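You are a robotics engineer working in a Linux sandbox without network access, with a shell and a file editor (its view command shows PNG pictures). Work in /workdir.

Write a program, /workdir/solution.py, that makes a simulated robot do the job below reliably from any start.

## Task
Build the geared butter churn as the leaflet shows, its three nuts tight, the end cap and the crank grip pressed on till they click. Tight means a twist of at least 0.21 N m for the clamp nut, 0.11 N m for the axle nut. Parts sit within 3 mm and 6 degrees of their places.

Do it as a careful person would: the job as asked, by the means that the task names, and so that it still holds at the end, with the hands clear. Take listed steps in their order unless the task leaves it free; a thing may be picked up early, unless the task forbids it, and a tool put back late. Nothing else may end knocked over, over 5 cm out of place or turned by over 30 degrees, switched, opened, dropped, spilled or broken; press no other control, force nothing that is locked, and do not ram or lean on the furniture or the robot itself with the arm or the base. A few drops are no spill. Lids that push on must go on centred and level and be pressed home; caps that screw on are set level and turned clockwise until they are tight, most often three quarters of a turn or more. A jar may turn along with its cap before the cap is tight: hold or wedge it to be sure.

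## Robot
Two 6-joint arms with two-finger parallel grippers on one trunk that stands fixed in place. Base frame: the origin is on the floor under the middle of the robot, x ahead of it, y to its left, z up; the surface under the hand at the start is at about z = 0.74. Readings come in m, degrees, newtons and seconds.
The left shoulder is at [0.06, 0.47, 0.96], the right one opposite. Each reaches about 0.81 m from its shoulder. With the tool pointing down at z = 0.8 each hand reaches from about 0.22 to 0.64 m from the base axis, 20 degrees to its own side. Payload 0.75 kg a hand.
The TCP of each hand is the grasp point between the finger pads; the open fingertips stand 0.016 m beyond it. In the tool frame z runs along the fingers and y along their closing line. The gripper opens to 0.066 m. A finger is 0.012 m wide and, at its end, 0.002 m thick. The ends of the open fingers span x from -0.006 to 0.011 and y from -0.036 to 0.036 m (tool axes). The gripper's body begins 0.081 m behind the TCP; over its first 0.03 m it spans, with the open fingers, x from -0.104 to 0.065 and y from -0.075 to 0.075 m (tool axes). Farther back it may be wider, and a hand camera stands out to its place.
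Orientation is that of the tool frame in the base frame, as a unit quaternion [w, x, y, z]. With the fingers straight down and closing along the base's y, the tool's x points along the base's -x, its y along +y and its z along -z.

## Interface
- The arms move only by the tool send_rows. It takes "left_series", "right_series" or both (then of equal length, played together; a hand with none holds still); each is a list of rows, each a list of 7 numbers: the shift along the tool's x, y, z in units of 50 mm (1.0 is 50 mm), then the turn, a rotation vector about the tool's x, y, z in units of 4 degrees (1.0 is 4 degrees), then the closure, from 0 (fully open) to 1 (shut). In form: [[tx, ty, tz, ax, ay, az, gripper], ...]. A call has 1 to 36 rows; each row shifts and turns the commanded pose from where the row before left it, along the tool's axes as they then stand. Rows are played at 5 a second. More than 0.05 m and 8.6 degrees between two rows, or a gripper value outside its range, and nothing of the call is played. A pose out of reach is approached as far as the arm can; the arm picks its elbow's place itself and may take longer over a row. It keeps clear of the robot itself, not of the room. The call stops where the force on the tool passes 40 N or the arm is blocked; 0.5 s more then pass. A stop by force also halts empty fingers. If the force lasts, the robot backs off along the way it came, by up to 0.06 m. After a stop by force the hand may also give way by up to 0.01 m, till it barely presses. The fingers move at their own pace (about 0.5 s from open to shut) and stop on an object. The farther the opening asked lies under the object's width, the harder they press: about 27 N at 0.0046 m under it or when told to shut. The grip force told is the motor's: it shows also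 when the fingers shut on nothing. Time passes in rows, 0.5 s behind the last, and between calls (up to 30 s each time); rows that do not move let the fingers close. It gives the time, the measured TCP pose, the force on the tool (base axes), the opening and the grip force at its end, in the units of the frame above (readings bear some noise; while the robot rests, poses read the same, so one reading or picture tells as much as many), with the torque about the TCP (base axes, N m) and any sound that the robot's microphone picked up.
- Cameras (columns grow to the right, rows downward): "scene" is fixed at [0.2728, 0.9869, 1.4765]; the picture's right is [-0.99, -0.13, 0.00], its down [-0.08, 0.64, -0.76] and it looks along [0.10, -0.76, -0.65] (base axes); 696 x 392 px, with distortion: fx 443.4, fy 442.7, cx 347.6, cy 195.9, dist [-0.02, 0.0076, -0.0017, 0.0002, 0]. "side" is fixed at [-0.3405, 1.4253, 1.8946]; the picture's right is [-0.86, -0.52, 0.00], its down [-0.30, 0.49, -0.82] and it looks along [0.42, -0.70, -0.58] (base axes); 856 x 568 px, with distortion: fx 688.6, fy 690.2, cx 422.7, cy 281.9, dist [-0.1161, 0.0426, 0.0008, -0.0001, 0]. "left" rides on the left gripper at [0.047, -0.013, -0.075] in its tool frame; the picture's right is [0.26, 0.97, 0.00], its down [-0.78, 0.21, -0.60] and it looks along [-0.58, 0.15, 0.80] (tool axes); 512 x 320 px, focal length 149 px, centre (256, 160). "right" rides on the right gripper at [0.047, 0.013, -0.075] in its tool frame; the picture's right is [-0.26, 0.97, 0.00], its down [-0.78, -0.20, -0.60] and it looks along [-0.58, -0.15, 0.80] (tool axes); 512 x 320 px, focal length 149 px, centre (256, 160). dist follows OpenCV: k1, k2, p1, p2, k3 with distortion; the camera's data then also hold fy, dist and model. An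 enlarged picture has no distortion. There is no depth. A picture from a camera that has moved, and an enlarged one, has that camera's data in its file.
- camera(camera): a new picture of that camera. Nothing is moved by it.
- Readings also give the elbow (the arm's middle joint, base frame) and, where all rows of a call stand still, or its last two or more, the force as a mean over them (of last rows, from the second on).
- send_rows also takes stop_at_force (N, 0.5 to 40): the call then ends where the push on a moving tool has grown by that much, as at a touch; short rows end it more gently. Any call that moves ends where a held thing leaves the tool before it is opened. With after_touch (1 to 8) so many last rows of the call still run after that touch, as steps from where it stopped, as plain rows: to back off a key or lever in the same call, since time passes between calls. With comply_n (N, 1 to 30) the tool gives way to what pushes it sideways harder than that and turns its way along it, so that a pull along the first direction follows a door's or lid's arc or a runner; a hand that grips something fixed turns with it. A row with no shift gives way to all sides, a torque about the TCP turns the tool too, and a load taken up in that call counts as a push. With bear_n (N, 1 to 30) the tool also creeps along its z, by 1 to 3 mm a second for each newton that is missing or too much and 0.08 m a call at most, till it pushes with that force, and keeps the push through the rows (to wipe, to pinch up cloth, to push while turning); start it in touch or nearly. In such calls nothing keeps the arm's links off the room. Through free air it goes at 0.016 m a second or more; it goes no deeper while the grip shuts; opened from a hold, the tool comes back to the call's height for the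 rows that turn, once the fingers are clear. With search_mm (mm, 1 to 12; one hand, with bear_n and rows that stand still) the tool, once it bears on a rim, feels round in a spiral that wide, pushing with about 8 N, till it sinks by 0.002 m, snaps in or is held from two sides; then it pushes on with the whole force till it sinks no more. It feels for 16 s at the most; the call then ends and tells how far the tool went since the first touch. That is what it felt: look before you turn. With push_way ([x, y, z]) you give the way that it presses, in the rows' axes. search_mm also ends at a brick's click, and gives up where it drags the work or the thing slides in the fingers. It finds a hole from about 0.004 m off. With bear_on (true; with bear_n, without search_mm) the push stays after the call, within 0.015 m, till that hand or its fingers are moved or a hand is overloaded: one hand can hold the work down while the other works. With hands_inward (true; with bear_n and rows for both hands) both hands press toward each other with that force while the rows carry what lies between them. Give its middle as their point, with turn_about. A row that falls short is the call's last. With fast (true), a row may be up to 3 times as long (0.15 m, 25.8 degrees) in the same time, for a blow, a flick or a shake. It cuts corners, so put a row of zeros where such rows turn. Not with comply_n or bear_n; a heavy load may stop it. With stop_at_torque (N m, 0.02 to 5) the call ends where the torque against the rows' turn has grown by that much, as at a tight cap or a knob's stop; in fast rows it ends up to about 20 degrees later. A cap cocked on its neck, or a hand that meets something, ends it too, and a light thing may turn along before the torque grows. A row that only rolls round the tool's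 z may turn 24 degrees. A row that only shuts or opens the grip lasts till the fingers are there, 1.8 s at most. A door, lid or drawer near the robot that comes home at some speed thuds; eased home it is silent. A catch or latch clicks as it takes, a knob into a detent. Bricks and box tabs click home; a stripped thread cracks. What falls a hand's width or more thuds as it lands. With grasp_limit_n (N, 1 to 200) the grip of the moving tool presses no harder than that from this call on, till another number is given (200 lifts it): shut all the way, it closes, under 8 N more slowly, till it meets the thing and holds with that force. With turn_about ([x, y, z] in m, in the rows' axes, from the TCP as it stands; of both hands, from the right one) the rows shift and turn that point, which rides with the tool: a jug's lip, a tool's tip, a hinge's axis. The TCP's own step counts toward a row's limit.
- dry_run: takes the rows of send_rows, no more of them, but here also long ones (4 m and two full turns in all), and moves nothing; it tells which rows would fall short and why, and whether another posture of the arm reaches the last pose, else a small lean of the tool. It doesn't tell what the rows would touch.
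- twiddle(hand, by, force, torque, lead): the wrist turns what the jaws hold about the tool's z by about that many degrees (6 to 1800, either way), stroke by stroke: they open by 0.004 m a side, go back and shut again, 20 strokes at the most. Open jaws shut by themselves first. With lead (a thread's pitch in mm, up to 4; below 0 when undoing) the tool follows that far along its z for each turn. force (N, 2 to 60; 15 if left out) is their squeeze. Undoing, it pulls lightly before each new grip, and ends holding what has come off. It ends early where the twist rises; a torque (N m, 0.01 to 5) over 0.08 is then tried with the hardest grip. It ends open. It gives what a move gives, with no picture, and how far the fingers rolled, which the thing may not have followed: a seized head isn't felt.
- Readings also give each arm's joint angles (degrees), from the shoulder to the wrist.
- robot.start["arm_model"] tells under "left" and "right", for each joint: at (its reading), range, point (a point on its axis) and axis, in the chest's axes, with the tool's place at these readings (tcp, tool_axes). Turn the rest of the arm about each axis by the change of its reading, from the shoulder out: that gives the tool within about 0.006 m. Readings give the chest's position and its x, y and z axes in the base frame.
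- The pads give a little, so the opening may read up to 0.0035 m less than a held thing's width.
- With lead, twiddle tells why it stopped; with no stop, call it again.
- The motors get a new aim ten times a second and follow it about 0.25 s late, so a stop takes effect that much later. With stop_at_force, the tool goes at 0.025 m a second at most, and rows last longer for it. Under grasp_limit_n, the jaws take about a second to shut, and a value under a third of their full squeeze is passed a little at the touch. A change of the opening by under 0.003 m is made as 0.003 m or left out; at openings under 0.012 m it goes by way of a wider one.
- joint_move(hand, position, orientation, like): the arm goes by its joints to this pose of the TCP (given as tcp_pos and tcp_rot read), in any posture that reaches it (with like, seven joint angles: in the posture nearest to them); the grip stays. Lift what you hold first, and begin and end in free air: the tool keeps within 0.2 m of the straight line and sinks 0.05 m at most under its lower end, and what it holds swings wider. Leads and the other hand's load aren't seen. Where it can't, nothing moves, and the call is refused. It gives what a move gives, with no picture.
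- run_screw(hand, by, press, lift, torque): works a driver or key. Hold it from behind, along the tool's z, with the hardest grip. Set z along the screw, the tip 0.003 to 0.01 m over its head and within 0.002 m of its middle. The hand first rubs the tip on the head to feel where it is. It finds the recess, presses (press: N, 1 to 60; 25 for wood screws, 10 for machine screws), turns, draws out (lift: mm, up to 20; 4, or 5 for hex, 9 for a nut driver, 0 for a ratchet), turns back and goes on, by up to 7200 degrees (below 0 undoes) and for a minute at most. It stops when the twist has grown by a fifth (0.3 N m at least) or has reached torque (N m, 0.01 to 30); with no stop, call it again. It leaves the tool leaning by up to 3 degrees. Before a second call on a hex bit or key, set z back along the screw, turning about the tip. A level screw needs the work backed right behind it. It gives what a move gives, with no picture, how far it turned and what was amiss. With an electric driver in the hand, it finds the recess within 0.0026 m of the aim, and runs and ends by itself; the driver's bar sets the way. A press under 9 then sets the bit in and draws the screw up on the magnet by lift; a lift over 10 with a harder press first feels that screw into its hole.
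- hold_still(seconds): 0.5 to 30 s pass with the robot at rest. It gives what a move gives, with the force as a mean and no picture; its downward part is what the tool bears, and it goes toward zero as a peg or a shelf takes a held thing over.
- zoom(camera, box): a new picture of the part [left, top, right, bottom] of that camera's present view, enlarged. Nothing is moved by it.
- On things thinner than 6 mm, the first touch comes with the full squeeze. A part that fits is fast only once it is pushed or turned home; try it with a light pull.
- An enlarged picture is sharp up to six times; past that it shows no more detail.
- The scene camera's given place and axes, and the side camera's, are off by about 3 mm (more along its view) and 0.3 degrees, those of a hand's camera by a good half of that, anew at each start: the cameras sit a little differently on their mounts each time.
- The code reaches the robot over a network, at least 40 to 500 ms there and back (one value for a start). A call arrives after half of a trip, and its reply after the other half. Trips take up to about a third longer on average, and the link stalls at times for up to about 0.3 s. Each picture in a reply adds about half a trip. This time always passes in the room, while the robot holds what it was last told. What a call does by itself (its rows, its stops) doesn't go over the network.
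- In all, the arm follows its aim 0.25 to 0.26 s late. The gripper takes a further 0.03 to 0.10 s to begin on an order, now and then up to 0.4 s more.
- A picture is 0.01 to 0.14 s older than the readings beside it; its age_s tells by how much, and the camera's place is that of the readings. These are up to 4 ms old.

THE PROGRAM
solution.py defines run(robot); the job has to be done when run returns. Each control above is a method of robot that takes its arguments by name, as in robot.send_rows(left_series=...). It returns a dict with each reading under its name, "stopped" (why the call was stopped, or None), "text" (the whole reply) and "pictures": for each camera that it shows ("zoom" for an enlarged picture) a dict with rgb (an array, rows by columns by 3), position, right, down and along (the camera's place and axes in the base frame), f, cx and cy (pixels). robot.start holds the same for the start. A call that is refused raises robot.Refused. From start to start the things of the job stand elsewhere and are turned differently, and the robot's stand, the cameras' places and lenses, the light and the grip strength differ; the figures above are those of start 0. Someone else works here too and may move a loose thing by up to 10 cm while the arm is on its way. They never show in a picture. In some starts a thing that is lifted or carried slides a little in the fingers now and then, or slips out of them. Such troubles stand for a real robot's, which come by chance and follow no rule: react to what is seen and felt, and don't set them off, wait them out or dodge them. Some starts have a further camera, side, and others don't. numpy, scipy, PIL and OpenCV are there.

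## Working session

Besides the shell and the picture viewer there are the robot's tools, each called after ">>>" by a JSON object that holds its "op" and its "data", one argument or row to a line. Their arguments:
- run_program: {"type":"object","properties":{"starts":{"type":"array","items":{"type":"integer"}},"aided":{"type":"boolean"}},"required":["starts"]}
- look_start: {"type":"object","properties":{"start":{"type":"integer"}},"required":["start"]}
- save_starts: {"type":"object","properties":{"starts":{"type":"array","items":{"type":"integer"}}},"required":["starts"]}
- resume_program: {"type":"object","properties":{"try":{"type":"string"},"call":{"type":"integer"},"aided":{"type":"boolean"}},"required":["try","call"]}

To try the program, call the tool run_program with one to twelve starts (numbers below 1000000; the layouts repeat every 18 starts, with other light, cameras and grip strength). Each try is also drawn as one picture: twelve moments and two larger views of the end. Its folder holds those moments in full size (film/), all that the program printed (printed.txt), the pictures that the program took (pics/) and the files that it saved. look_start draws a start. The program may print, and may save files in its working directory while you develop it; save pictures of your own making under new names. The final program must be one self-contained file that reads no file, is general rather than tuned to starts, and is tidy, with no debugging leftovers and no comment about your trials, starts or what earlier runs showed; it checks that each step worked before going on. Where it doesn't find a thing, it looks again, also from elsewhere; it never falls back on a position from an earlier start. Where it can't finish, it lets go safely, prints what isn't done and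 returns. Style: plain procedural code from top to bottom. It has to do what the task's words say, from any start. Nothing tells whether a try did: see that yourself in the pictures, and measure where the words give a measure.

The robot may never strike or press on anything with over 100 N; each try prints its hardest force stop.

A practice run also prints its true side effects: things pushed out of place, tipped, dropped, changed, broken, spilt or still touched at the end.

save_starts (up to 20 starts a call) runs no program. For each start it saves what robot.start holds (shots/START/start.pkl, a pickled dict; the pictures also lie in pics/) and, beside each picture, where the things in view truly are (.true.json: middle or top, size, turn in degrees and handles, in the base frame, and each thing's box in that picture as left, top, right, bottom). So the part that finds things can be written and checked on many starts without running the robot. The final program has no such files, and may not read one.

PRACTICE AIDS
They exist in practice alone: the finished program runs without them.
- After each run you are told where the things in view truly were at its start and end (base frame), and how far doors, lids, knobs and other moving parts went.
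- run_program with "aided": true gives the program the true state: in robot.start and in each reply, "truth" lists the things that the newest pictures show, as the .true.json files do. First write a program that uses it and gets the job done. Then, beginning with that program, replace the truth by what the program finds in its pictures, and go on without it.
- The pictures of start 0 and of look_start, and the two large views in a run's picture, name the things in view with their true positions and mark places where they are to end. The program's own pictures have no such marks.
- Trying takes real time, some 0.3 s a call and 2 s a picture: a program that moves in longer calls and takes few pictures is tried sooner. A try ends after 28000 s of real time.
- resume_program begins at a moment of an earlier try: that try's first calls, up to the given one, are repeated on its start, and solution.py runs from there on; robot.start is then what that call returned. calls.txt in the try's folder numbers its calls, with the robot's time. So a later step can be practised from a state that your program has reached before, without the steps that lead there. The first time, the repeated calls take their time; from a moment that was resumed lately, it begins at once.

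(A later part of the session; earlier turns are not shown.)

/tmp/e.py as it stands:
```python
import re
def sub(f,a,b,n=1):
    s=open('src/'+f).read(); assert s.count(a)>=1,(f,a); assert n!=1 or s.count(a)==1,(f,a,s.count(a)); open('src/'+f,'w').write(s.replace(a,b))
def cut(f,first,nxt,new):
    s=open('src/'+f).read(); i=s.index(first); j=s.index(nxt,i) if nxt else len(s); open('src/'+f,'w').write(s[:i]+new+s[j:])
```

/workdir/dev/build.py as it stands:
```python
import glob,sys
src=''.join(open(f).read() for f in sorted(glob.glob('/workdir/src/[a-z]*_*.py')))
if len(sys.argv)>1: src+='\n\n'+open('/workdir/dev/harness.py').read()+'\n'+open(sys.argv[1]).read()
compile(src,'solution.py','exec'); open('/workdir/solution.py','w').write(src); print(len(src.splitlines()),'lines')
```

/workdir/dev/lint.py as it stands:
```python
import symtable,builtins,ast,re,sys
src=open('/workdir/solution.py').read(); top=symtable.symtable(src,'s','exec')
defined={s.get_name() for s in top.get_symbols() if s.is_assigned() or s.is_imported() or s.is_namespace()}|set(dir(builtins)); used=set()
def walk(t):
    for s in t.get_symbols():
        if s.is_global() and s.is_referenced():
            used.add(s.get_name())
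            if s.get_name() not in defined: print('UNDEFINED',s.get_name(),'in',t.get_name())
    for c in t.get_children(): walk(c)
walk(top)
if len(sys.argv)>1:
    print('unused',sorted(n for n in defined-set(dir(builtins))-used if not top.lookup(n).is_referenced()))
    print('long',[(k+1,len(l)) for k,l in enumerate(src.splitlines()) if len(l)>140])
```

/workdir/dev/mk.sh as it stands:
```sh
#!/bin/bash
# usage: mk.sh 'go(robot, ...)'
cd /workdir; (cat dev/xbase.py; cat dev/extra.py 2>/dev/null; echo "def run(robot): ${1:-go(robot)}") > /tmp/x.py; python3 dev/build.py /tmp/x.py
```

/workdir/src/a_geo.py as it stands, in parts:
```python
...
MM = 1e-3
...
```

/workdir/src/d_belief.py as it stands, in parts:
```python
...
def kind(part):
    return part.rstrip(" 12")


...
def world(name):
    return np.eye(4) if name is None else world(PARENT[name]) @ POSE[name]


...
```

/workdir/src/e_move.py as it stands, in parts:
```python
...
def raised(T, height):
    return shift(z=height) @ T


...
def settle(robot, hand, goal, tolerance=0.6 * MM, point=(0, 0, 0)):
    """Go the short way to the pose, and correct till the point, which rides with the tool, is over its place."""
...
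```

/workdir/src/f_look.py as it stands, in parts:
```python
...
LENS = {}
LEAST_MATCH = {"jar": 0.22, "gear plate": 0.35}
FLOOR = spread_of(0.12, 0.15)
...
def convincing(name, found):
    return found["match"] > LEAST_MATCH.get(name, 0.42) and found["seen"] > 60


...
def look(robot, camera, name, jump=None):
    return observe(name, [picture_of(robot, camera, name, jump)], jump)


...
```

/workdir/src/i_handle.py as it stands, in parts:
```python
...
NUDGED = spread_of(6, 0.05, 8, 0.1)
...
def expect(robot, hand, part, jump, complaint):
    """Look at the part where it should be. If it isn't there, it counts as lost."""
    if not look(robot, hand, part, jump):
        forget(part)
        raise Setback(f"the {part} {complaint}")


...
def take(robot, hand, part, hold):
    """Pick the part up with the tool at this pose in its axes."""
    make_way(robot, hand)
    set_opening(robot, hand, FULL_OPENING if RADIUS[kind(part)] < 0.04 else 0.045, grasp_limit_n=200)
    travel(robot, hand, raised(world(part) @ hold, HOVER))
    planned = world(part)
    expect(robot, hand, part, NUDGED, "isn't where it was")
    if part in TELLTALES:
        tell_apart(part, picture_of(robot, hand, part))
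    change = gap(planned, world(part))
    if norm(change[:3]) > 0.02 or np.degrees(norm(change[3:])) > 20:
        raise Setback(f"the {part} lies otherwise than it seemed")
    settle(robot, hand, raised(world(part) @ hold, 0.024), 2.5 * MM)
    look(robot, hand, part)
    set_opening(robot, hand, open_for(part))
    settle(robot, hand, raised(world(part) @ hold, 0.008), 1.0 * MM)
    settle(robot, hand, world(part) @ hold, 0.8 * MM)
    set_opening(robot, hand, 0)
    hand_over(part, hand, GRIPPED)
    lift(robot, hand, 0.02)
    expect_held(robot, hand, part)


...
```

```bash
cd /workdir && cat > /tmp/ed2.py <<'E'
exec(open('/tmp/e.py').read())
sub('i_handle.py','''    settle(robot, hand, raised(world(part) @ hold, 0.024), 2.5 * MM)
    look(robot, hand, part)
''','''    settle(robot, hand, raised(world(part) @ hold, 0.024), 2.5 * MM)
    expect(robot, hand, part, NUDGED, "isn't where it was")
''')
sub('f_look.py','''LEAST_MATCH = {"jar": 0.22, "gear plate": 0.35}''','''LEAST_MATCH = {"jar": 0.22, "gear plate": 0.35, "small gear": 0.33, "clamp nut": 0.38, "axle nut": 0.38}''')
sub('f_look.py','''LEAST_MATCH.get(name, 0.42)''','''LEAST_MATCH.get(kind(name), 0.42)''')
E
python3 /tmp/ed2.py; python3 dev/lint.py x; grep -h "^\[.*\]  o[0-9]* " runs/037_start*/v.txt | awk '{print}' | head -3
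```

```text
unused ['box', 'cloud_of', 'tool_at', 'traceback', 'truth_poses', 'upright_holds']
long [(1082, 144), (1169, 145), (1335, 141), (1476, 141), (1493, 143), (1737, 144), (2186, 208), (2188, 178), (2198, 141), (2200, 209), (2201, 171), (2207, 190), (2216, 199), (2224, 241), (2231, 141), (2243, 142), (2244, 148), (2247, 181), (2248, 148), (2249, 185), (2250, 184), (2254, 154), (2255, 144), (2258, 208), (2269, 164), (2280, 149)]
[1 0s]  o1 scene leaflet m0.89 n546 z1.0 d [  2.1 -61.4   3.2  -0.2  -0.    5.8] s10
[24 36s]  o40 left stand m0.75 n2053 z2.2 d [  3.   20.4 -15.3   5.4  -2.9  -4.6] s5
[25 36s]  o41 left end cap m0.93 n100 z6.0 d [ 0.6 -1.2 -1.4 -0.1  0.1 -0.6] s2
```

```bash
cd /workdir && dev/mk.sh && python3 dev/fake.py 1 | tail -3
cat dev/p.sh
```

```text
2291 lines
real 17; 2x the crank grip doesn't click, so it has to be set on afresh
#!/bin/bash
# p.sh RUN_start : condensed log
grep -v "send_rows {'stops so far': [^,]*, [^,]*}$\|\] scan " /workdir/runs/$1/$( [ -f /workdir/runs/$1/log.txt ] && echo log || echo printed).txt | sed "s/, 'stops so far.*//; s/ T\[[^]]*\]//; s/ g[0-9]*$//; s/\[ */[/g; s/  */ /g" | cut -c1-${2:-170}
```

>>> {"op": "run_program", "data": {
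  "starts": [46,47,48,49,50,51,52,53,54,55,56,57],
  "aided": true
}}

```text
start 46: the program ran to its end; ended at 1634 s after 1122 calls; force stops 0; side effects: none; picture: runs/038_start46/film.png
truly, at the start (base frame, m): churn stand middle [0.475, -0.039, 0.814], turned -91.0 degrees; churn jar middle [0.658, 0.109, 0.795], turned 27.0 degrees; churn paddle middle [0.63, 0.286, 0.816], turned -15.0 degrees; seal ring middle [0.385, 0.177, 0.746], turned -59.0 degrees; gear plate middle [0.549, -0.295, 0.771], turned -11.0 degrees; shaft bush middle [0.35, 0.042, 0.748], turned -127.0 degrees; small gear middle [0.371, -0.079, 0.749], turned 71.0 degrees; large gear middle [0.392, -0.192, 0.754], turned -17.0 degrees; clamp nut middle [0.477, 0.305, 0.748], turned -136.0 degrees; clamp nut middle [0.297, -0.298, 0.748], turned -14.0 degrees; axle nut middle [0.299, -0.055, 0.748], turned 18.0 degrees; end cap middle [0.308, 0.409, 0.747], turned 39.0 degrees; crank grip middle [0.385, -0.341, 0.751], turned -174.0 degrees; leaflet middle [0.806, -0.288, 0.873], turned -97.0 degrees
truly, at the end (base frame, m): churn stand middle [0.421, 0.171, 0.814], turned -71.0 degrees; churn jar middle [0.422, 0.171, 0.809], turned 43.0 degrees; churn paddle middle [0.422, 0.171, 0.836], turned -52.0 degrees; seal ring middle [0.422, 0.171, 0.862], turned -71.0 degrees; gear plate middle [0.416, 0.169, 0.892], turned 109.0 degrees; shaft bush middle [0.422, 0.172, 0.876], turned -63.0 degrees; small gear middle [0.422, 0.171, 0.893], turned 38.0 degrees; large gear middle [0.375, 0.155, 0.898], turned 69.0 degrees; clamp nut middle [0.444, 0.103, 0.882], turned 83.0 degrees; clamp nut middle [0.398, 0.24, 0.882], turned 33.0 degrees; axle nut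 middle [0.374, 0.155, 0.921], turned 12.0 degrees; end cap middle [0.422, 0.171, 0.911], turned 8.0 degrees; crank grip middle [0.349, 0.165, 0.916], turned -4.0 degrees
real 2344; 1x stopped in row 6 (left hand): the held thing left the tool; the comman

start 47: the program ran to its end; ended at 1617 s after 1327 calls; force stops 1, the hardest at 40 N; side effects: none; picture: runs/038_start47/film.png
truly, at the start (base frame, m): churn stand middle [0.576, 0.087, 0.814], turned -96.0 degrees; churn jar middle [0.358, 0.401, 0.795], turned -71.0 degrees; churn paddle middle [0.622, 0.362, 0.816], turned -86.0 degrees; seal ring middle [0.325, 0.235, 0.746], turned -75.0 degrees; gear plate middle [0.531, -0.152, 0.771], turned -75.0 degrees; shaft bush middle [0.41, -0.072, 0.748], turned 26.0 degrees; small gear middle [0.456, 0.062, 0.749], turned 108.0 degrees; large gear middle [0.283, -0.045, 0.754], turned 168.0 degrees; clamp nut middle [0.267, 0.037, 0.748], turned 37.0 degrees; clamp nut middle [0.394, 0.038, 0.748], turned 116.0 degrees; axle nut middle [0.598, -0.354, 0.748], turned 156.0 degrees; end cap middle [0.334, 0.101, 0.747], turned -112.0 degrees; crank grip middle [0.363, -0.199, 0.751], turned -109.0 degrees; leaflet middle [0.787, -0.106, 0.873], turned -92.0 degrees
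truly, at the end (base frame, m): churn stand middle [0.551, 0.398, 0.814], turned -89.0 degrees; churn jar middle [0.551, 0.398, 0.809], turned -84.0 degrees; churn paddle middle [0.551, 0.398, 0.836], turned -96.0 degrees; seal ring middle [0.551, 0.399, 0.862], turned -62.0 degrees; gear plate middle [0.544, 0.398, 0.892], turned 91.0 degrees; shaft bush middle [0.551, 0.398, 0.876], turned -50.0 degrees; small gear middle [0.551, 0.399, 0.893], turned 177.0 degrees; large gear middle [0.501, 0.398, 0.898], turned 126.0 degrees; clamp nut middle [0.553, 0.326, 0.882], turned 24.0 degrees; clamp nut middle [0.55, 0.47, 0.882], turned 113.0 degrees; axle nut middle [0.5, 0.398, 0.921], turned -146.0 degrees; end cap middle [0.551, 0.398, 0.911], turned -64.0 degrees; crank grip middle [0.479, 0.382, 0.916], turned 7.0 degrees
real 2420; 1x the gear plate doesn't sit as it should; 2x the large gear lies otherwise than it seemed; 1x stopped in row 4 (left hand): the held thing left the tool; the comman; 1x the crank grip doesn't click, so it has to be set on afresh

start 48: the program ran to its end; ended at 2511 s after 2135 calls; force stops 0; side effects: none; picture: runs/038_start48/film.png
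truly, at the start (base frame, m): churn stand middle [0.566, 0.186, 0.814], turned -2.0 degrees; churn jar middle [0.673, 0.355, 0.795], turned -4.0 degrees; churn paddle middle [0.454, 0.517, 0.816], turned 81.0 degrees; seal ring middle [0.353, 0.316, 0.746], turned 68.0 degrees; gear plate middle [0.536, -0.142, 0.771], turned -171.0 degrees; shaft bush middle [0.51, 0.371, 0.748], turned -41.0 degrees; small gear middle [0.395, 0.052, 0.749], turned 36.0 degrees; large gear middle [0.332, -0.067, 0.754], turned -3.0 degrees; clamp nut middle [0.485, -0.018, 0.748], turned -86.0 degrees; clamp nut middle [0.27, -0.179, 0.748], turned 36.0 degrees; axle nut middle [0.457, 0.05, 0.748], turned 8.0 degrees; end cap middle [0.375, 0.103, 0.747], turned -61.0 degrees; crank grip middle [0.476, -0.265, 0.751], turned 47.0 degrees
truly, at the end (base frame, m): churn stand middle [0.415, 0.17, 0.814], turned 7.0 degrees; churn jar middle [0.415, 0.17, 0.809], turned -70.0 degrees; churn paddle middle [0.414, 0.17, 0.836], turned 36.0 degrees; seal ring middle [0.415, 0.17, 0.862], turned 92.0 degrees; gear plate middle [0.414, 0.176, 0.892], turned 6.0 degrees; shaft bush middle [0.414, 0.17, 0.876], turned -86.0 degrees; small gear middle [0.414, 0.17, 0.893], turned 27.0 degrees; large gear middle [0.409, 0.22, 0.898], turned 30.0 degrees; clamp nut middle [0.486, 0.178, 0.882], turned -133.0 degrees; clamp nut middle [0.343, 0.161, 0.882], turned -36.0 degrees; axle nut middle [0.409, 0.22, 0.921], turned 19.0 degrees; end cap middle [0.414, 0.17, 0.911], turned -77.0 degrees; crank grip middle [0.395, 0.243, 0.916], turned -52.0 degrees
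real 2965; 9x the gear plate can't be taken in a way that lets it be fitted; 1x the gear plate doesn't sit as it should

start 49: the program ran to its end; ended at 2827 s after 2104 calls; force stops 0; side effects: none; picture: runs/038_start49/film.png
truly, at the start (base frame, m): churn stand middle [0.456, 0.007, 0.814], turned -83.0 degrees; churn jar middle [0.555, 0.184, 0.795], turned -17.0 degrees; churn paddle middle [0.433, 0.309, 0.816], turned -169.0 degrees; seal ring middle [0.296, 0.412, 0.746], turned -87.0 degrees; gear plate middle [0.465, -0.209, 0.771], turned 37.0 degrees; shaft bush middle [0.255, -0.075, 0.748], turned -31.0 degrees; small gear middle [0.33, 0.134, 0.749], turned -21.0 degrees; large gear middle [0.268, -0.383, 0.754], turned -145.0 degrees; clamp nut middle [0.233, -0.22, 0.748], turned 88.0 degrees; clamp nut middle [0.319, 0.03, 0.748], turned -46.0 degrees; axle nut middle [0.415, -0.361, 0.748], turned 168.0 degrees; end cap middle [0.559, 0.305, 0.747], turned 5.0 degrees; crank grip middle [0.478, -0.477, 0.751], turned 108.0 degrees; leaflet middle [0.707, -0.251, 0.873], turned -92.0 degrees
truly, at the end (base frame, m): churn stand middle [0.378, 0.138, 0.814], turned -53.0 degrees; churn jar middle [0.378, 0.138, 0.809], turned -9.0 degrees; churn paddle middle [0.378, 0.138, 0.836], turned 176.0 degrees; seal ring middle [0.378, 0.138, 0.862], turned -99.0 degrees; gear plate middle [0.372, 0.134, 0.892], turned 127.0 degrees; shaft bush middle [0.378, 0.138, 0.876], turned -32.0 degrees; small gear middle [0.378, 0.138, 0.893], turned 5.0 degrees; large gear middle [0.337, 0.108, 0.898], turned 158.0 degrees; clamp nut middle [0.334, 0.196, 0.882], turned -128.0 degrees; clamp nut middle [0.421, 0.081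, 0.882], turned -68.0 degrees; axle nut middle [0.337, 0.108, 0.921], turned -142.0 degrees; end cap middle [0.378, 0.138, 0.911], turned -11.0 degrees; crank grip middle [0.327, 0.083, 0.916], turned -124.0 degrees
real 4698; 1x the bush doesn't go on; 1x the large gear lies otherwise than it seemed; 5x the crank grip doesn't go on

start 50: the program ran to its end; ended at 1337 s after 1178 calls; force stops 0; side effects: none; picture: runs/038_start50/film.png
truly, at the start (base frame, m): churn stand middle [0.595, 0.051, 0.814], turned 76.0 degrees; churn jar middle [0.572, 0.491, 0.795], turned 177.0 degrees; churn paddle middle [0.404, 0.558, 0.816], turned 47.0 degrees; seal ring middle [0.423, 0.342, 0.746], turned -130.0 degrees; gear plate middle [0.577, -0.157, 0.771], turned -92.0 degrees; shaft bush middle [0.66, 0.376, 0.748], turned -129.0 degrees; small gear middle [0.385, 0.112, 0.749], turned -106.0 degrees; large gear middle [0.449, -0.356, 0.754], turned 87.0 degrees; clamp nut middle [0.43, -0.007, 0.748], turned -25.0 degrees; clamp nut middle [0.417, -0.081, 0.748], turned 136.0 degrees; axle nut middle [0.443, -0.152, 0.748], turned 87.0 degrees; end cap middle [0.355, 0.198, 0.747], turned -125.0 degrees; crank grip middle [0.354, -0.182, 0.751], turned -174.0 degrees
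truly, at the end (base frame, m): churn stand middle [0.555, 0.37, 0.814], turned 97.0 degrees; churn jar middle [0.555, 0.37, 0.809], turned 144.0 degrees; churn paddle middle [0.555, 0.37, 0.836], turned 17.0 degrees; seal ring middle [0.555, 0.37, 0.862], turned 145.0 degrees; gear plate middle [0.547, 0.37, 0.892], turned 97.0 degrees; shaft bush middle [0.555, 0.37, 0.876], turned -134.0 degrees; small gear middle [0.555, 0.37, 0.894], turned -75.0 degrees; large gear middle [0.504, 0.365, 0.898], turned 113.0 degrees; clamp nut middle [0.564, 0.299, 0.882], turned -37.0 degrees; clamp nut middle [0.546, 0.442, 0.882], turned 116.0 degrees; axle nut middle [0.504, 0.365, 0.921], turned 155.0 degrees; end cap middle [0.555, 0.37, 0.911], turned -90.0 degrees; crank grip middle [0.479, 0.354, 0.916], turned -41.0 degrees
real 1959;

start 51: the program ran to its end; ended at 1707 s after 1205 calls; force stops 0; side effects: none; picture: runs/038_start51/film.png
truly, at the start (base frame, m): churn stand middle [0.466, 0.015, 0.814], turned 92.0 degrees; churn jar middle [0.492, 0.197, 0.795], turned 121.0 degrees; churn paddle middle [0.535, 0.403, 0.816], turned -178.0 degrees; seal ring middle [0.382, 0.356, 0.746], turned -62.0 degrees; gear plate middle [0.542, -0.185, 0.771], turned 0.0 degrees; shaft bush middle [0.34, 0.246, 0.748], turned 158.0 degrees; small gear middle [0.618, 0.114, 0.749], turned -29.0 degrees; large gear middle [0.374, -0.239, 0.754], turned 19.0 degrees; clamp nut middle [0.302, 0.042, 0.748], turned -169.0 degrees; clamp nut middle [0.434, -0.334, 0.748], turned -30.0 degrees; axle nut middle [0.362, -0.392, 0.748], turned 18.0 degrees; end cap middle [0.669, 0.126, 0.747], turned 105.0 degrees; crank grip middle [0.27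, -0.045, 0.751], turned -156.0 degrees
truly, at the end (base frame, m): churn stand middle [0.492, 0.232, 0.814], turned 81.0 degrees; churn jar middle [0.492, 0.233, 0.809], turned 86.0 degrees; churn paddle middle [0.492, 0.232, 0.836], turned 160.0 degrees; seal ring middle [0.493, 0.232, 0.862], turned -144.0 degrees; gear plate middle [0.486, 0.233, 0.892], turned 81.0 degrees; shaft bush middle [0.492, 0.232, 0.876], turned 155.0 degrees; small gear middle [0.492, 0.232, 0.893], turned -18.0 degrees; large gear middle [0.443, 0.24, 0.898], turned 40.0 degrees; clamp nut middle [0.503, 0.303, 0.882], turned 171.0 degrees; clamp nut middle [0.48, 0.161, 0.882], turned -44.0 degrees; axle nut middle [0.442, 0.24, 0.921], turned 95.0 degrees; end cap middle [0.492, 0.232, 0.911], turned -13.0 degrees; crank grip middle [0.425, 0.26, 0.916], turned -68.0 degrees
real 2354; 1x the gear plate isn't in the fingers

start 52: the program ran to its end; ended at 1746 s after 1153 calls; force stops 0; side effects: none; picture: runs/038_start52/film.png
truly, at the start (base frame, m): churn stand middle [0.439, 0.091, 0.814], turned -99.0 degrees; churn jar middle [0.558, 0.271, 0.795], turned -159.0 degrees; churn paddle middle [0.352, 0.46, 0.816], turned -22.0 degrees; seal ring middle [0.309, 0.324, 0.746], turned -75.0 degrees; gear plate middle [0.515, -0.115, 0.771], turned -84.0 degrees; shaft bush middle [0.337, -0.035, 0.748], turned 84.0 degrees; small gear middle [0.322, 0.128, 0.749], turned 8.0 degrees; large gear middle [0.313, -0.291, 0.754], turned -170.0 degrees; clamp nut middle [0.436, 0.246, 0.748], turned -178.0 degrees; clamp nut middle [0.404, -0.173, 0.748], turned 171.0 degrees; axle nut middle [0.393, -0.275, 0.748], turned -155.0 degrees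; end cap middle [0.654, 0.349, 0.747], turned -66.0 degrees; crank grip middle [0.307, -0.106, 0.751], turned -167.0 degrees
truly, at the end (base frame, m): churn stand middle [0.427, 0.178, 0.814], turned -82.0 degrees; churn jar middle [0.426, 0.178, 0.809], turned -174.0 degrees; churn paddle middle [0.427, 0.178, 0.836], turned -57.0 degrees; seal ring middle [0.427, 0.179, 0.862], turned -120.0 degrees; gear plate middle [0.42, 0.178, 0.892], turned 98.0 degrees; shaft bush middle [0.427, 0.178, 0.876], turned 119.0 degrees; small gear middle [0.427, 0.179, 0.893], turned 32.0 degrees; large gear middle [0.377, 0.172, 0.898], turned 119.0 degrees; clamp nut middle [0.437, 0.107, 0.882], turned 104.0 degrees; clamp nut middle [0.417, 0.25, 0.882], turned 167.0 degrees; axle nut middle [0.377, 0.172, 0.921], turned -93.0 degrees; end cap middle [0.427, 0.178, 0.911], turned -87.0 degrees; crank grip middle [0.354, 0.159, 0.916], turned 42.0 degrees
real 2514; 1x the large gear lies otherwise than it seemed

start 53: the program ran to its end; ended at 1709 s after 1297 calls; force stops 0; side effects: none; picture: runs/038_start53/film.png
truly, at the start (base frame, m): churn stand middle [0.528, 0.04, 0.814], turned -107.0 degrees; churn jar middle [0.641, 0.235, 0.795], turned 117.0 degrees; churn paddle middle [0.457, 0.412, 0.816], turned -94.0 degrees; seal ring middle [0.39, 0.236, 0.746], turned 68.0 degrees; gear plate middle [0.562, -0.183, 0.771], turned -87.0 degrees; shaft bush middle [0.309, -0.009, 0.748], turned 13.0 degrees; small gear middle [0.621, -0.359, 0.749], turned -61.0 degrees; large gear middle [0.373, -0.235, 0.754], turned -62.0 degrees; clamp nut middle [0.671, 0.119, 0.748], turned -68.0 degrees; clamp nut middle [0.323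, 0.088, 0.748], turned -162.0 degrees; axle nut middle [0.659, 0.062, 0.748], turned -147.0 degrees; end cap middle [0.401, 0.342, 0.747], turned -141.0 degrees; crank grip middle [0.404, -0.113, 0.751], turned 132.0 degrees
truly, at the end (base frame, m): churn stand middle [0.539, 0.364, 0.814], turned -93.0 degrees; churn jar middle [0.54, 0.364, 0.809], turned 109.0 degrees; churn paddle middle [0.539, 0.364, 0.836], turned -108.0 degrees; seal ring middle [0.54, 0.363, 0.862], turned 157.0 degrees; gear plate middle [0.532, 0.364, 0.892], turned 87.0 degrees; shaft bush middle [0.539, 0.363, 0.876], turned 59.0 degrees; small gear middle [0.539, 0.363, 0.893], turned -19.0 degrees; large gear middle [0.489, 0.366, 0.898], turned 49.0 degrees; clamp nut middle [0.543, 0.436, 0.882], turned -15.0 degrees; clamp nut middle [0.535, 0.292, 0.882], turned 178.0 degrees; axle nut middle [0.489, 0.366, 0.921], turned -19.0 degrees; end cap middle [0.539, 0.363, 0.911], turned -135.0 degrees; crank grip middle [0.469, 0.384, 0.916], turned -156.0 degrees
real 2281; 1x the gear plate lies otherwise than it seemed; 1x stopped in row 4 (left hand): the held thing left the tool; the comman

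start 54: the program ran to its end; ended at 1282 s after 1038 calls; force stops 0; side effects: none; picture: runs/038_start54/film.png
truly, at the start (base frame, m): churn stand middle [0.454, 0.229, 0.814], turned -85.0 degrees; churn jar middle [0.627, 0.451, 0.795], turned 114.0 degrees; churn paddle middle [0.422, 0.591, 0.816], turned 21.0 degrees; seal ring middle [0.636, 0.203, 0.746], turned -142.0 degrees; gear plate middle [0.538, 0.028, 0.771], turned -90.0 degrees; shaft bush middle [0.575, 0.347, 0.748], turned 125.0 degrees; small gear middle [0.295, 0.221, 0.749], turned -172.0 degrees; large gear middle [0.361, -0.253, 0.754], turned -15.0 degrees; clamp nut middle [0.311, 0.314, 0.748], turned -61.0 degrees; clamp nut middle [0.397, 0.002, 0.748], turned 97.0 degrees; axle nut middle [0.284, 0.071, 0.748], turned 123.0 degrees; end cap middle [0.387, 0.427, 0.747], turned -54.0 degrees; crank grip middle [0.432, -0.119, 0.751], turned -132.0 degrees
truly, at the end (base frame, m): churn stand middle [0.454, 0.229, 0.814], turned -85.0 degrees; churn jar middle [0.455, 0.229, 0.809], turned 113.0 degrees; churn paddle middle [0.455, 0.229, 0.836], turned -25.0 degrees; seal ring middle [0.454, 0.229, 0.862], turned -147.0 degrees; gear plate middle [0.447, 0.228, 0.892], turned 95.0 degrees; shaft bush middle [0.454, 0.229, 0.876], turned 121.0 degrees; small gear middle [0.455, 0.229, 0.893], turned -115.0 degrees; large gear middle [0.404, 0.224, 0.898], turned 38.0 degrees; clamp nut middle [0.461, 0.157, 0.882], turned -9.0 degrees; clamp nut middle [0.447, 0.301, 0.882], turned 65.0 degrees; axle nut middle [0.403, 0.225, 0.921], turned 166.0 degrees; end cap middle [0.455, 0.229, 0.911], turned -79.0 degrees; crank grip middle [0.387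, 0.246, 0.916], turned -145.0 degrees; piccalilli middle [0.39, -1.0, 0.775], turned -90.0 degrees
real 1987; 1x [190 230s] send_rows {'stopped': 'stopped in row 27 (left hand): the h; 1x stopped in row 27 (left hand): the held thing left the tool; the comma

start 55: the program ran to its end; ended at 1346 s after 1178 calls; force stops 0; side effects: none; picture: runs/038_start55/film.png
truly, at the start (base frame, m): churn stand middle [0.568, 0.074, 0.814], turned -91.0 degrees; churn jar middle [0.543, 0.241, 0.795], turned -84.0 degrees; churn paddle middle [0.65, 0.438, 0.816], turned 60.0 degrees; seal ring middle [0.371, 0.239, 0.746], turned -112.0 degrees; gear plate middle [0.559, -0.162, 0.771], turned -63.0 degrees; shaft bush middle [0.53, 0.46, 0.748], turned 180.0 degrees; small gear middle [0.396, -0.321, 0.749], turned -39.0 degrees; large gear middle [0.348, -0.062, 0.754], turned 109.0 degrees; clamp nut middle [0.429, 0.139, 0.748], turned 13.0 degrees; clamp nut middle [0.411, 0.051, 0.748], turned -166.0 degrees; axle nut middle [0.507, -0.308, 0.748], turned 65.0 degrees; end cap middle [0.535, 0.377, 0.747], turned 42.0 degrees; crank grip middle [0.401, -0.425, 0.751], turned 51.0 degrees
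truly, at the end (base frame, m): churn stand middle [0.508, 0.304, 0.814], turned -74.0 degrees; churn jar middle [0.508, 0.303, 0.809], turned -69.0 degrees; churn paddle middle [0.508, 0.303, 0.836], turned 43.0 degrees; seal ring middle [0.508, 0.303, 0.862], turned -175.0 degrees; gear plate middle [0.501, 0.302, 0.892], turned 106.0 degrees; shaft bush middle [0.507, 0.304, 0.876], turned 142.0 degrees; small gear middle [0.508, 0.303, 0.893], turned 42.0 degrees; large gear middle [0.459, 0.29, 0.898], turned 102.0 degrees; clamp nut middle [0.489, 0.373, 0.882], turned -19.0 degrees; clamp nut middle [0.528, 0.235, 0.882], turned 162.0 degrees; axle nut middle [0.459, 0.29, 0.921], turned 134.0 degrees; end cap middle [0.507, 0.303, 0.911], turned 47.0 degrees; crank grip middle [0.433, 0.284, 0.916], turned 13.0 degrees
real 1954; 1x stopped in row 4 (left hand): the held thing left the tool; the comman

start 56: the program ran to its end; ended at 1209 s after 1060 calls; force stops 0; side effects: none; picture: runs/038_start56/film.png
truly, at the start (base frame, m): churn stand middle [0.444, 0.188, 0.814], turned 86.0 degrees; churn jar middle [0.66, 0.293, 0.795], turned -86.0 degrees; churn paddle middle [0.386, 0.534, 0.816], turned -48.0 degrees; seal ring middle [0.41, 0.393, 0.746], turned -87.0 degrees; gear plate middle [0.46, -0.035, 0.771], turned -99.0 degrees; shaft bush middle [0.316, 0.158, 0.748], turned 41.0 degrees; small gear middle [0.311, 0.082, 0.749], turned -93.0 degrees; large gear middle [0.287, -0.061, 0.754], turned -178.0 degrees; clamp nut middle [0.566, 0.047, 0.748], turned -6.0 degrees; clamp nut middle [0.624, 0.119, 0.748], turned -112.0 degrees; axle nut middle [0.458, -0.25, 0.748], turned 89.0 degrees; end cap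 middle [0.606, 0.443, 0.747], turned 135.0 degrees; crank grip middle [0.475, -0.192, 0.751], turned 78.0 degrees
truly, at the end (base frame, m): churn stand middle [0.444, 0.189, 0.814], turned 86.0 degrees; churn jar middle [0.445, 0.189, 0.809], turned -79.0 degrees; churn paddle middle [0.445, 0.189, 0.836], turned -94.0 degrees; seal ring middle [0.445, 0.189, 0.862], turned -165.0 degrees; gear plate middle [0.438, 0.189, 0.892], turned 86.0 degrees; shaft bush middle [0.445, 0.189, 0.876], turned 48.0 degrees; small gear middle [0.445, 0.189, 0.893], turned -95.0 degrees; large gear middle [0.395, 0.193, 0.898], turned 106.0 degrees; clamp nut middle [0.449, 0.26, 0.882], turned -58.0 degrees; clamp nut middle [0.439, 0.117, 0.882], turned 157.0 degrees; axle nut middle [0.394, 0.193, 0.921], turned 136.0 degrees; end cap middle [0.445, 0.189, 0.911], turned 103.0 degrees; crank grip middle [0.369, 0.186, 0.916], turned 0.0 degrees
real 1865; 1x the paddle isn't where it was

start 57: the program ran to its end; ended at 1340 s after 1082 calls; force stops 0; side effects: none; picture: runs/038_start57/film.png
truly, at the start (base frame, m): churn stand middle [0.426, 0.159, 0.814], turned -91.0 degrees; churn jar middle [0.514, 0.381, 0.795], turned -151.0 degrees; churn paddle middle [0.551, 0.596, 0.816], turned 15.0 degrees; seal ring middle [0.328, 0.398, 0.746], turned 24.0 degrees; gear plate middle [0.505, -0.041, 0.771], turned -2.0 degrees; shaft bush middle [0.235, 0.243, 0.748], turned -166.0 degrees; small gear middle [0.302, -0.048, 0.749], turned 124.0 degrees; large gear middle [0.53, -0.249, 0.754], turned -78.0 degrees; clamp nut middle [0.324, 0.196, 0.748], turned -59.0 degrees; clamp nut middle [0.544, 0.157, 0.748], turned -35.0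 degrees; axle nut middle [0.304, 0.141, 0.748], turned 174.0 degrees; end cap middle [0.352, 0.569, 0.747], turned -57.0 degrees; crank grip middle [0.286, -0.146, 0.751], turned 11.0 degrees; leaflet middle [0.754, -0.101, 0.873], turned -94.0 degrees
truly, at the end (base frame, m): churn stand middle [0.426, 0.159, 0.814], turned -91.0 degrees; churn jar middle [0.426, 0.16, 0.809], turned -173.0 degrees; churn paddle middle [0.426, 0.16, 0.836], turned -32.0 degrees; seal ring middle [0.426, 0.159, 0.862], turned 22.0 degrees; gear plate middle [0.42, 0.159, 0.892], turned 88.0 degrees; shaft bush middle [0.426, 0.159, 0.876], turned 157.0 degrees; small gear middle [0.426, 0.16, 0.893], turned 149.0 degrees; large gear middle [0.376, 0.16, 0.898], turned 45.0 degrees; clamp nut middle [0.425, 0.087, 0.882], turned -133.0 degrees; clamp nut middle [0.427, 0.231, 0.882], turned -95.0 degrees; axle nut middle [0.376, 0.16, 0.921], turned -175.0 degrees; end cap middle [0.426, 0.16, 0.911], turned -109.0 degrees; crank grip middle [0.357, 0.179, 0.916], turned -19.0 degrees
real 2141; 1x the clamp nut 1 isn't where it was
```

```bash
cd /workdir; for s in 46 47 48 49 50 51 52 53 54 55 56 57; do echo -n "$s snaps $(grep -c "snap" runs/038_start$s/log.txt) cr $(grep -c crack runs/038_start$s/log.txt) th $(grep -c thud runs/038_start$s/log.txt): "; grep -E "^[0-9 -]+\[.*seated (clamp|axle)" runs/038_start$s/log.txt | sed -E 's/.* ([0-9-]+ [0-9-]+ [0-9-]+) \[[0-9]+ [0-9]+s\] seated ([a-z]+) nut.*/\2 \1;/' | tr '\n' ' '; echo; done; dev/p.sh 038_start48 160 | sed -n 1,200p | awk '/STEP 4/,/STEP 5/' | cut -c1-150 | head -60
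```

```text
46 snaps 2 cr 0 th 0: clamp 35 35 40; clamp 38 40 41; axle 17 26 30; 
47 snaps 3 cr 0 th 0: clamp 35 40 39; clamp 34 39 39; axle 20 22 30; 
48 snaps 2 cr 0 th 0: clamp 29 38 37; clamp 38 37 42; axle 14 27 25; 
49 snaps 2 cr 0 th 0: clamp 35 40 39; -3 41 45 [692 963s] seated clamp nut 2 [ 0.3 -0.   1.7] 0.4 deg  err [ 2. -2. -1.] yaw -75/-129 tilt 0/0 axle 26 27 31; 
50 snaps 2 cr 0 th 0: clamp 33 42 45; clamp 41 40 43; axle 24 26 27; 
51 snaps 2 cr 0 th 0: clamp 34 44 40; 47 42 [734 1038s] seated clamp nut 2 [-0.4 -0.   1.6] 0.4 deg  err [-1.  4. -1.] yaw 60/-44 tilt 0/0 axle 27 24 30; 
52 snaps 2 cr 0 th 0: clamp 35 36 43; 41 46 [692 1033s] seated clamp nut 2 [-0.7 -0.   1.3] 0.3 deg  err [ 0.  2. -1.] yaw 1/104 tilt 0/0 axle 23 22 29; 
53 snaps 2 cr 0 th 0: clamp 31 37 36; clamp 30 38 42; 32 30 [1209 1575s] seated axle nut [ 0.1 -0.3  1.6] 0.2 deg  err [ 10. -14.  -1.] yaw 130/-19 tilt 0/0 
54 snaps 2 cr 0 th 1: clamp 33 37 47; clamp 31 47 50; 24 28 [938 1128s] seated axle nut [-0.1 -0.3  1.5] 0.5 deg  err [-7.  4. -1.] yaw 32/166 tilt 1/0 
55 snaps 2 cr 0 th 0: clamp 38 38 42; 41 38 [701 795s] seated clamp nut 2 [0.3 0.6 1.9] 0.2 deg  err [ 4.  6. -0.] yaw 25/-20 tilt 0/0 axle 21 26 28; 
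56 snaps 2 cr 0 th 0: clamp 29 39 37; clamp 31 40 41; 31 31 [989 1107s] seated axle nut [-0.1 -0.2  1.2] 0.3 deg  err [-1.  2. -1.] yaw 46/136 tilt 0/0 
57 snaps 2 cr 0 th 0: clamp 41 39 43; clamp 40 41 41; axle 24 29 30; 
[261 294s] STEP 4 gear plate real 373
[274 316s] took right gear plate tilt -1 in hand [-0.1 0.2 -1.1 -0.7 0.2 -0.1] w21.2
[283 335s] set down gear plate [0.9 2.3 0. -0. 0. 0.4] [461. -118.] err [-5. 14. 1.] yaw 30/29 tilt 0/0
[294 353s] took right gear plate tilt -1 in hand [-0.6 -0.5 0.3 0.4 -0.4 -0.1] w21.2
[303 364s] set down gear plate [-0.2 0.2 0. -0. 0. -0.3] [460. -120.] err [-5. 14. 1.] yaw 29/29 tilt 0/0
[315 377s] took right gear plate tilt -2 in hand [-0.5 -0.6 0. 0.4 -0.9 -0. ] w21.2
[324 388s] set down gear plate [1.1 0.1 0. -0. 0. 0.1] [461. -120.] err [-4. 13. 1.] yaw 29/29 tilt 0/0
[336 402s] took right gear plate tilt -1 in hand [-0.9 -0.5 -0.7 0.3 -0.6 -0.2] w21.2
[345 413s] set down gear plate [2.9 1.5 -0. 0. 0. -0.3] [463. -118.] err [-5. 13. 0.] yaw 29/29 tilt 0/0
Setback: the gear plate can't be taken in a way that lets it be fitted
[345 413s] RECOVER
[366 440s] took right gear plate tilt -1 in hand [-0.5 -0.4 -0.8 0.3 0.1 -0.1] w21.2
[375 451s] set down gear plate [3.3 3.4 0. -0. 0. -0.1] [463. -117.] err [-6. 13. 1.] yaw 29/29 tilt 0/0
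[388 466s] took right gear plate tilt -1 in hand [-0.2 -0.5 -0.7 0.1 -0.5 0.1] w21.2
[397 476s] set down gear plate [1.1 0.8 -0. -0. -0. -0.3] [461. -119.] err [-5. 13. 0.] yaw 29/28 tilt 0/0
[413 495s] took right gear plate tilt -1 in hand [-0.7 -0.5 0.1 0.3 -0.1 0.2] w21.2
[422 505s] set down gear plate [1.4 1.5 0. -0. 0. -0.2] [461. -119.] err [-6. 12. 1.] yaw 29/28 tilt 0/0
[435 520s] took right gear plate tilt -1 in hand [0.1 -0.5 -0.1 0.4 -0.3 -0. ] w21.2
[444 530s] set down gear plate [0.4 0.2 0. -0. 0. 0.1] [460. -120.] err [-6. 12. 1.] yaw 29/28 tilt 0/0
Setback: the gear plate can't be taken in a way that lets it be fitted
[444 530s] RECOVER
[461 554s] took right gear plate tilt -1 in hand [0. -0.6 1.2 0.5 -0.2 0.1] w21.2
[470 565s] set down gear plate [1.8 1.4 0. 0. -0. 0.2] [462. -119.] err [-6. 12. 1.] yaw 29/28 tilt 0/0
[483 580s] took right gear plate tilt -1 in hand [0.6 -0.5 -0.1 0.5 0.1 0. ] w21.2
[492 591s] set down gear plate [1.4 1.6 0. -0. 0. 0.3] [461. -118.] err [-6. 12. 1.] yaw 29/29 tilt 0/0
[507 608s] took right gear plate tilt -1 in hand [-0.1 -0.4 -0.1 0.4 -0.1 -0. ] w21.2
[515 618s] set down gear plate [1.8 1.6 0. 0. 0. 0.1] [462. -118.] err [-6. 13. 1.] yaw 29/29 tilt 0/0
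[530 634s] took right gear plate tilt -1 in hand [-0.1 -0.5 1.1 0.4 -0.3 -0.1] w21.2
[539 646s] set down gear plate [1.7 2.1 0. -0. -0. -0.3] [462. -118.] err [-7. 12. 1.] yaw 29/29 tilt 0/0
Setback: the gear plate can't be taken in a way that lets it be fitted
[539 646s] RECOVER
[553 666s] took right gear plate tilt -1 in hand [0.5 -0.6 -0.6 0.4 -0. -0.1] w21.2
[562 677s] set down gear plate [0.8 1.2 -0. 0. 0. -0.1] [461. -119.] err [-6. 12. 0.] yaw 29/29 tilt 0/0
[576 693s] took right gear plate tilt 0 in hand [0.6 -0.5 -0.6 0.3 0.2 -0.1] w21.2
[585 703s] set down gear plate [0.3 0.5 -0. 0. 0. -0.1] [460. -119.] err [-6. 12. 0.] yaw 29/28 tilt 0/0
[596 716s] took right gear plate tilt -1 in hand [0.4 -0.4 0.2 0.1 0.1 -0.1] w21.2
[605 727s] set down gear plate [1.3 1.5 0. 0. -0. -0.3] [461. -118.] err [-6. 12. 1.] yaw 28/28 tilt 0/0
[620 744s] took right gear plate tilt -1 in hand [-1.1 -0.4 -0.7 0.3 -0.5 -0.4] w21.2
[629 754s] set down gear plate [1.4 1.3 0. -0. 0. -0.2] [461. -119.] err [-6. 12. 1.] yaw 28/28 tilt 0/0
Setback: the gear plate can't be taken in a way that lets it be fitted
[629 754s] RECOVER
[650 781s] took right gear plate tilt -1 in hand [-0.2 -0.5 -0.6 0.4 -0.5 -0. ] w21.2
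[659 791s] set down gear plate [1.1 0.8 0. -0. -0. -0.2] [461. -119.] err [-6. 13. 1.] yaw 28/28 tilt 0/0
[675 809s] took right gear plate tilt 0 in hand [-0.3 -0.4 -0.1 0.2 0. -0. ] w21.2
[684 819s] set down gear plate [0.3 -0.5 0. -0. -0. -0. ] [460. -120.] err [-6. 12. 1.] yaw 28/28 tilt 0/0
[697 834s] took right gear plate tilt -1 in hand [0. -0.4 0.7 0. -0.2 -0.1] w21.2
[706 844s] set down gear plate [2.9 3.1 0. -0. 0. -0.2] [463. -117.] err [-6. 12. 1.] yaw 28/27 tilt 0/0
[722 862s] took right gear plate tilt -1 in hand [0.4 -0.4 -0.6 0.2 0.1 0.2] w21.2
[731 874s] set down gear plate [0.9 0.8 -0. -0. 0. -0.2] [461. -119.] err [-6. 13. 0.] yaw 28/27 tilt 0/0
Setback: the gear plate can't be taken in a way that lets it be fitted
[731 874s] RECOVER
[749 897s] took right gear plate tilt 1 in hand [0. -0.5 1. -0.1 0. -0. ] w21.2
[758 908s] set down gear plate [1.1 0.3 0. -0. 0. -0.4] [461. -120.] err [-6. 12. 1.] yaw 27/27 tilt 0/0
[771 923s] took right gear plate tilt -1 in hand [0.9 -0.6 1.4 0.4 -0.2 -0. ] w21.2
[780 933s] set down gear plate [1.4 0. 0. 0. 0. -0.2] [461. -120.] err [-7. 12. 1.] yaw 27/27 tilt 0/0
[794 949s] took right gear plate tilt -1 in hand [-0.5 -0.5 -0.4 0.3 -0.8 0.1] w21.2
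[803 960s] set down gear plate [-0.4 -1.5 0. -0. -0. 0. ] [460. -121.] err [-7. 13. 1.] yaw 27/27 tilt 0/0
[818 977s] took right gear plate tilt -1 in hand [0.5 -0.5 -0.3 0.5 -0.1 -0. ] w21.2
[827 988s] set down gear plate [0.8 1.9 -0. 0. 0. -0.1] [461. -118.] err [-6. 12. 0.] yaw 27/27 tilt 0/0
Setback: the gear plate can't be taken in a way that lets it be fitted
```

```bash
cd /workdir && dev/p.sh 038_start48 160 | awk '/STEP 4/,/STEP 5/' | cut -c1-150 | tail -22; dev/p.sh 038_start48 160 | awk '/STEP 0/,/STEP 1 /' | cut -c1-150; grep -n "def \|^[A-Z_]* =" src/b_shapes.py | head -40; grep -n "gear plate" -A7 src/b_shapes.py | head -30
```

```text
[1060 1271s] took right gear plate tilt -1 in hand [0.7 -0.6 0.6 0.1 -0.4 0.1] w21.2
[1069 1282s] set down gear plate [-0.1 -0. -0. 0. 0. 0.1] [460. -120.] err [-6. 12. 0.] yaw 25/25 tilt 0/0
[1082 1296s] took right gear plate tilt -1 in hand [-0.3 -0.5 -0.6 0.3 -0.2 0. ] w21.2
[1091 1307s] set down gear plate [0. -0.9 0. -0. 0. -0.1] [460. -121.] err [-6. 13. 1.] yaw 25/25 tilt 0/0
Setback: the gear plate can't be taken in a way that lets it be fitted
[1091 1307s] RECOVER
[1108 1330s] took right gear plate tilt -2 in hand [-0.4 -0.3 -0.5 -0.1 -0.3 -0.1] w21.2
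[1118 1341s] set down gear plate [2.6 1.9 -0. 0. -0. -0.3] [463. -118.] err [-6. 13. 0.] yaw 25/25 tilt 0/0
[1136 1361s] took right gear plate tilt -1 in hand [-1.2 -0.4 -0.7 -0.1 -0.6 -0.1] w21.2
[1146 1372s] set down gear plate [1.1 0. 0. -0. -0. -0.1] [461. -120.] err [-6. 12. 1.] yaw 25/24 tilt 0/0
[1158 1386s] took right gear plate tilt 1 in hand [-0.3 -0.3 -0.6 0.1 0. -0.2] w21.2
[1167 1397s] set down gear plate [0.5 1.1 0. 0. 0. -0.2] [461. -119.] err [-6. 12. 1.] yaw 25/24 tilt 0/0
[1189 1429s] took left gear plate tilt 37 in hand [9.5 1. 10.8 -1.3 -0.3 -1. ] w7.2
[1212 1460s] lower gear plate from 19.0 [-2. 7.4 6.7 1.8 0.5 -0. ] F[-0.1, 1.0, 10.2] w8.6
[1228 1481s] lower gear plate from 6.7 [-0.3 8.9 -0.4 1.4 0.5 0.2] F[0.3, 5.5, 16.7] w13.2
[1238 1493s] seated gear plate [3.8 0.9 18.2] 21.0 deg err [-6. 13. -4.] yaw 12/11 tilt 21/21
Setback: the gear plate doesn't sit as it should
[1238 1493s] RECOVER
[1253 1511s] took left gear plate tilt 21 in hand [0.7 -0. -1.6 -0.3 -0.5 0.5] w21.2
[1270 1528s] lower gear plate from 19.0 [-0.7 0.7 -0.7 0.8 -0. -0.6] F[5.2, -3.8, 1.9] w21.2
[1274 1531s] seated gear plate [-0.2 0.3 -0. ] 0.1 deg err [-5. 13. -2.] yaw 6/6 tilt 0/0
[1274 1531s] STEP 5 clamp nut 1 2.5 real 1633
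[52 40s] STEP 0 real 102
[64 67s] took left end cap tilt 1 in hand [1. -0.3 -0.3 0.5 -0.5 -0.3] w14.6
[73 79s] set down end cap [1.3 -1.3 0. -0. 0. 0.2] [441. 379.] err [-5. 11. 1.] yaw 19/-43 tilt 0/0
[90 100s] took left small gear tilt 0 in hand [1.7 0. 1.2 0.2 0.1 -0.1] w16.8
[99 109s] set down small gear [0.8 -1. -0. 0. 0. -0.3] [341. 19.] err [4. 10. -0.] yaw 36/36 tilt 0/0
[112 124s] took left axle nut tilt 0 in hand [-0. -0.1 -1. 0.6 0.2 -1. ] w23.8
[122 138s] set down axle nut [2. -1.3 -0. -0. 0. -0.8] [562. 459.] err [-6. 11. -0.] yaw 40/44 tilt 0/0
[151 171s] dragged 190 150 mm [-0.8 4.7 0.1 -0. 0. 1.6] [415. 180.] err [1. 11. -3.] yaw 7/6 tilt 0/0
[151 171s] STEP 1 jar real 227
5:def loft(rings, colour, crease=25.0, strength=1.0):
22:def circle(radius, sides=48, centre=(0, 0), start=0.0):
27:def level(outline, z):
31:def lathe(profile, colour, centre=(0, 0), sides=48, start=0.0, **options):
35:def slab(outline, low, high, colour, **options):
40:def joined(*shapes):
44:def placed(shape, T):
50:def arc(radius, first, last, pieces, centre=(0, 0)):
55:def teeth(count, flank, phase=0.0):
62:def hole(radius, low, high, colour, centre=(0, 0), sides=20):
66:def knob(radius, collar, collar_top, bore, colour):
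72:def stand_shape():
80:def jar_shape():
86:def paddle_shape():
98:def plate_shape():
108:def small_gear_shape():
114:def large_gear_shape():
120:def leaflet_shape():
125:def fingers_shape(opening):
138:SHAPES = {
144:    "gear plate": plate_shape(),
145-    "clamp nut": knob(13.7, 8, 4, 4.2, BRASS),
146-    "bush": knob(11.9, 8, 6, 4.3, GREEN),
147-    "small gear": small_gear_shape(),
148-    "end cap": lathe([(0, 0), (7.45, 0), (7.85, 0.4), (7.85, 13), (4.9, 15), (0, 15)], RED, crease=60),
149-    "large gear": large_gear_shape(),
150-    "axle nut": knob(12.3, 7.5, 4, 3.3, BLACK),
151-    "crank grip": lathe([(0, 0), (8.7, 0), (9.5, 0.8), (9.5, 20), (11.5, 36), (10.4, 44.3), (5.2, 48), (0, 48)],
```

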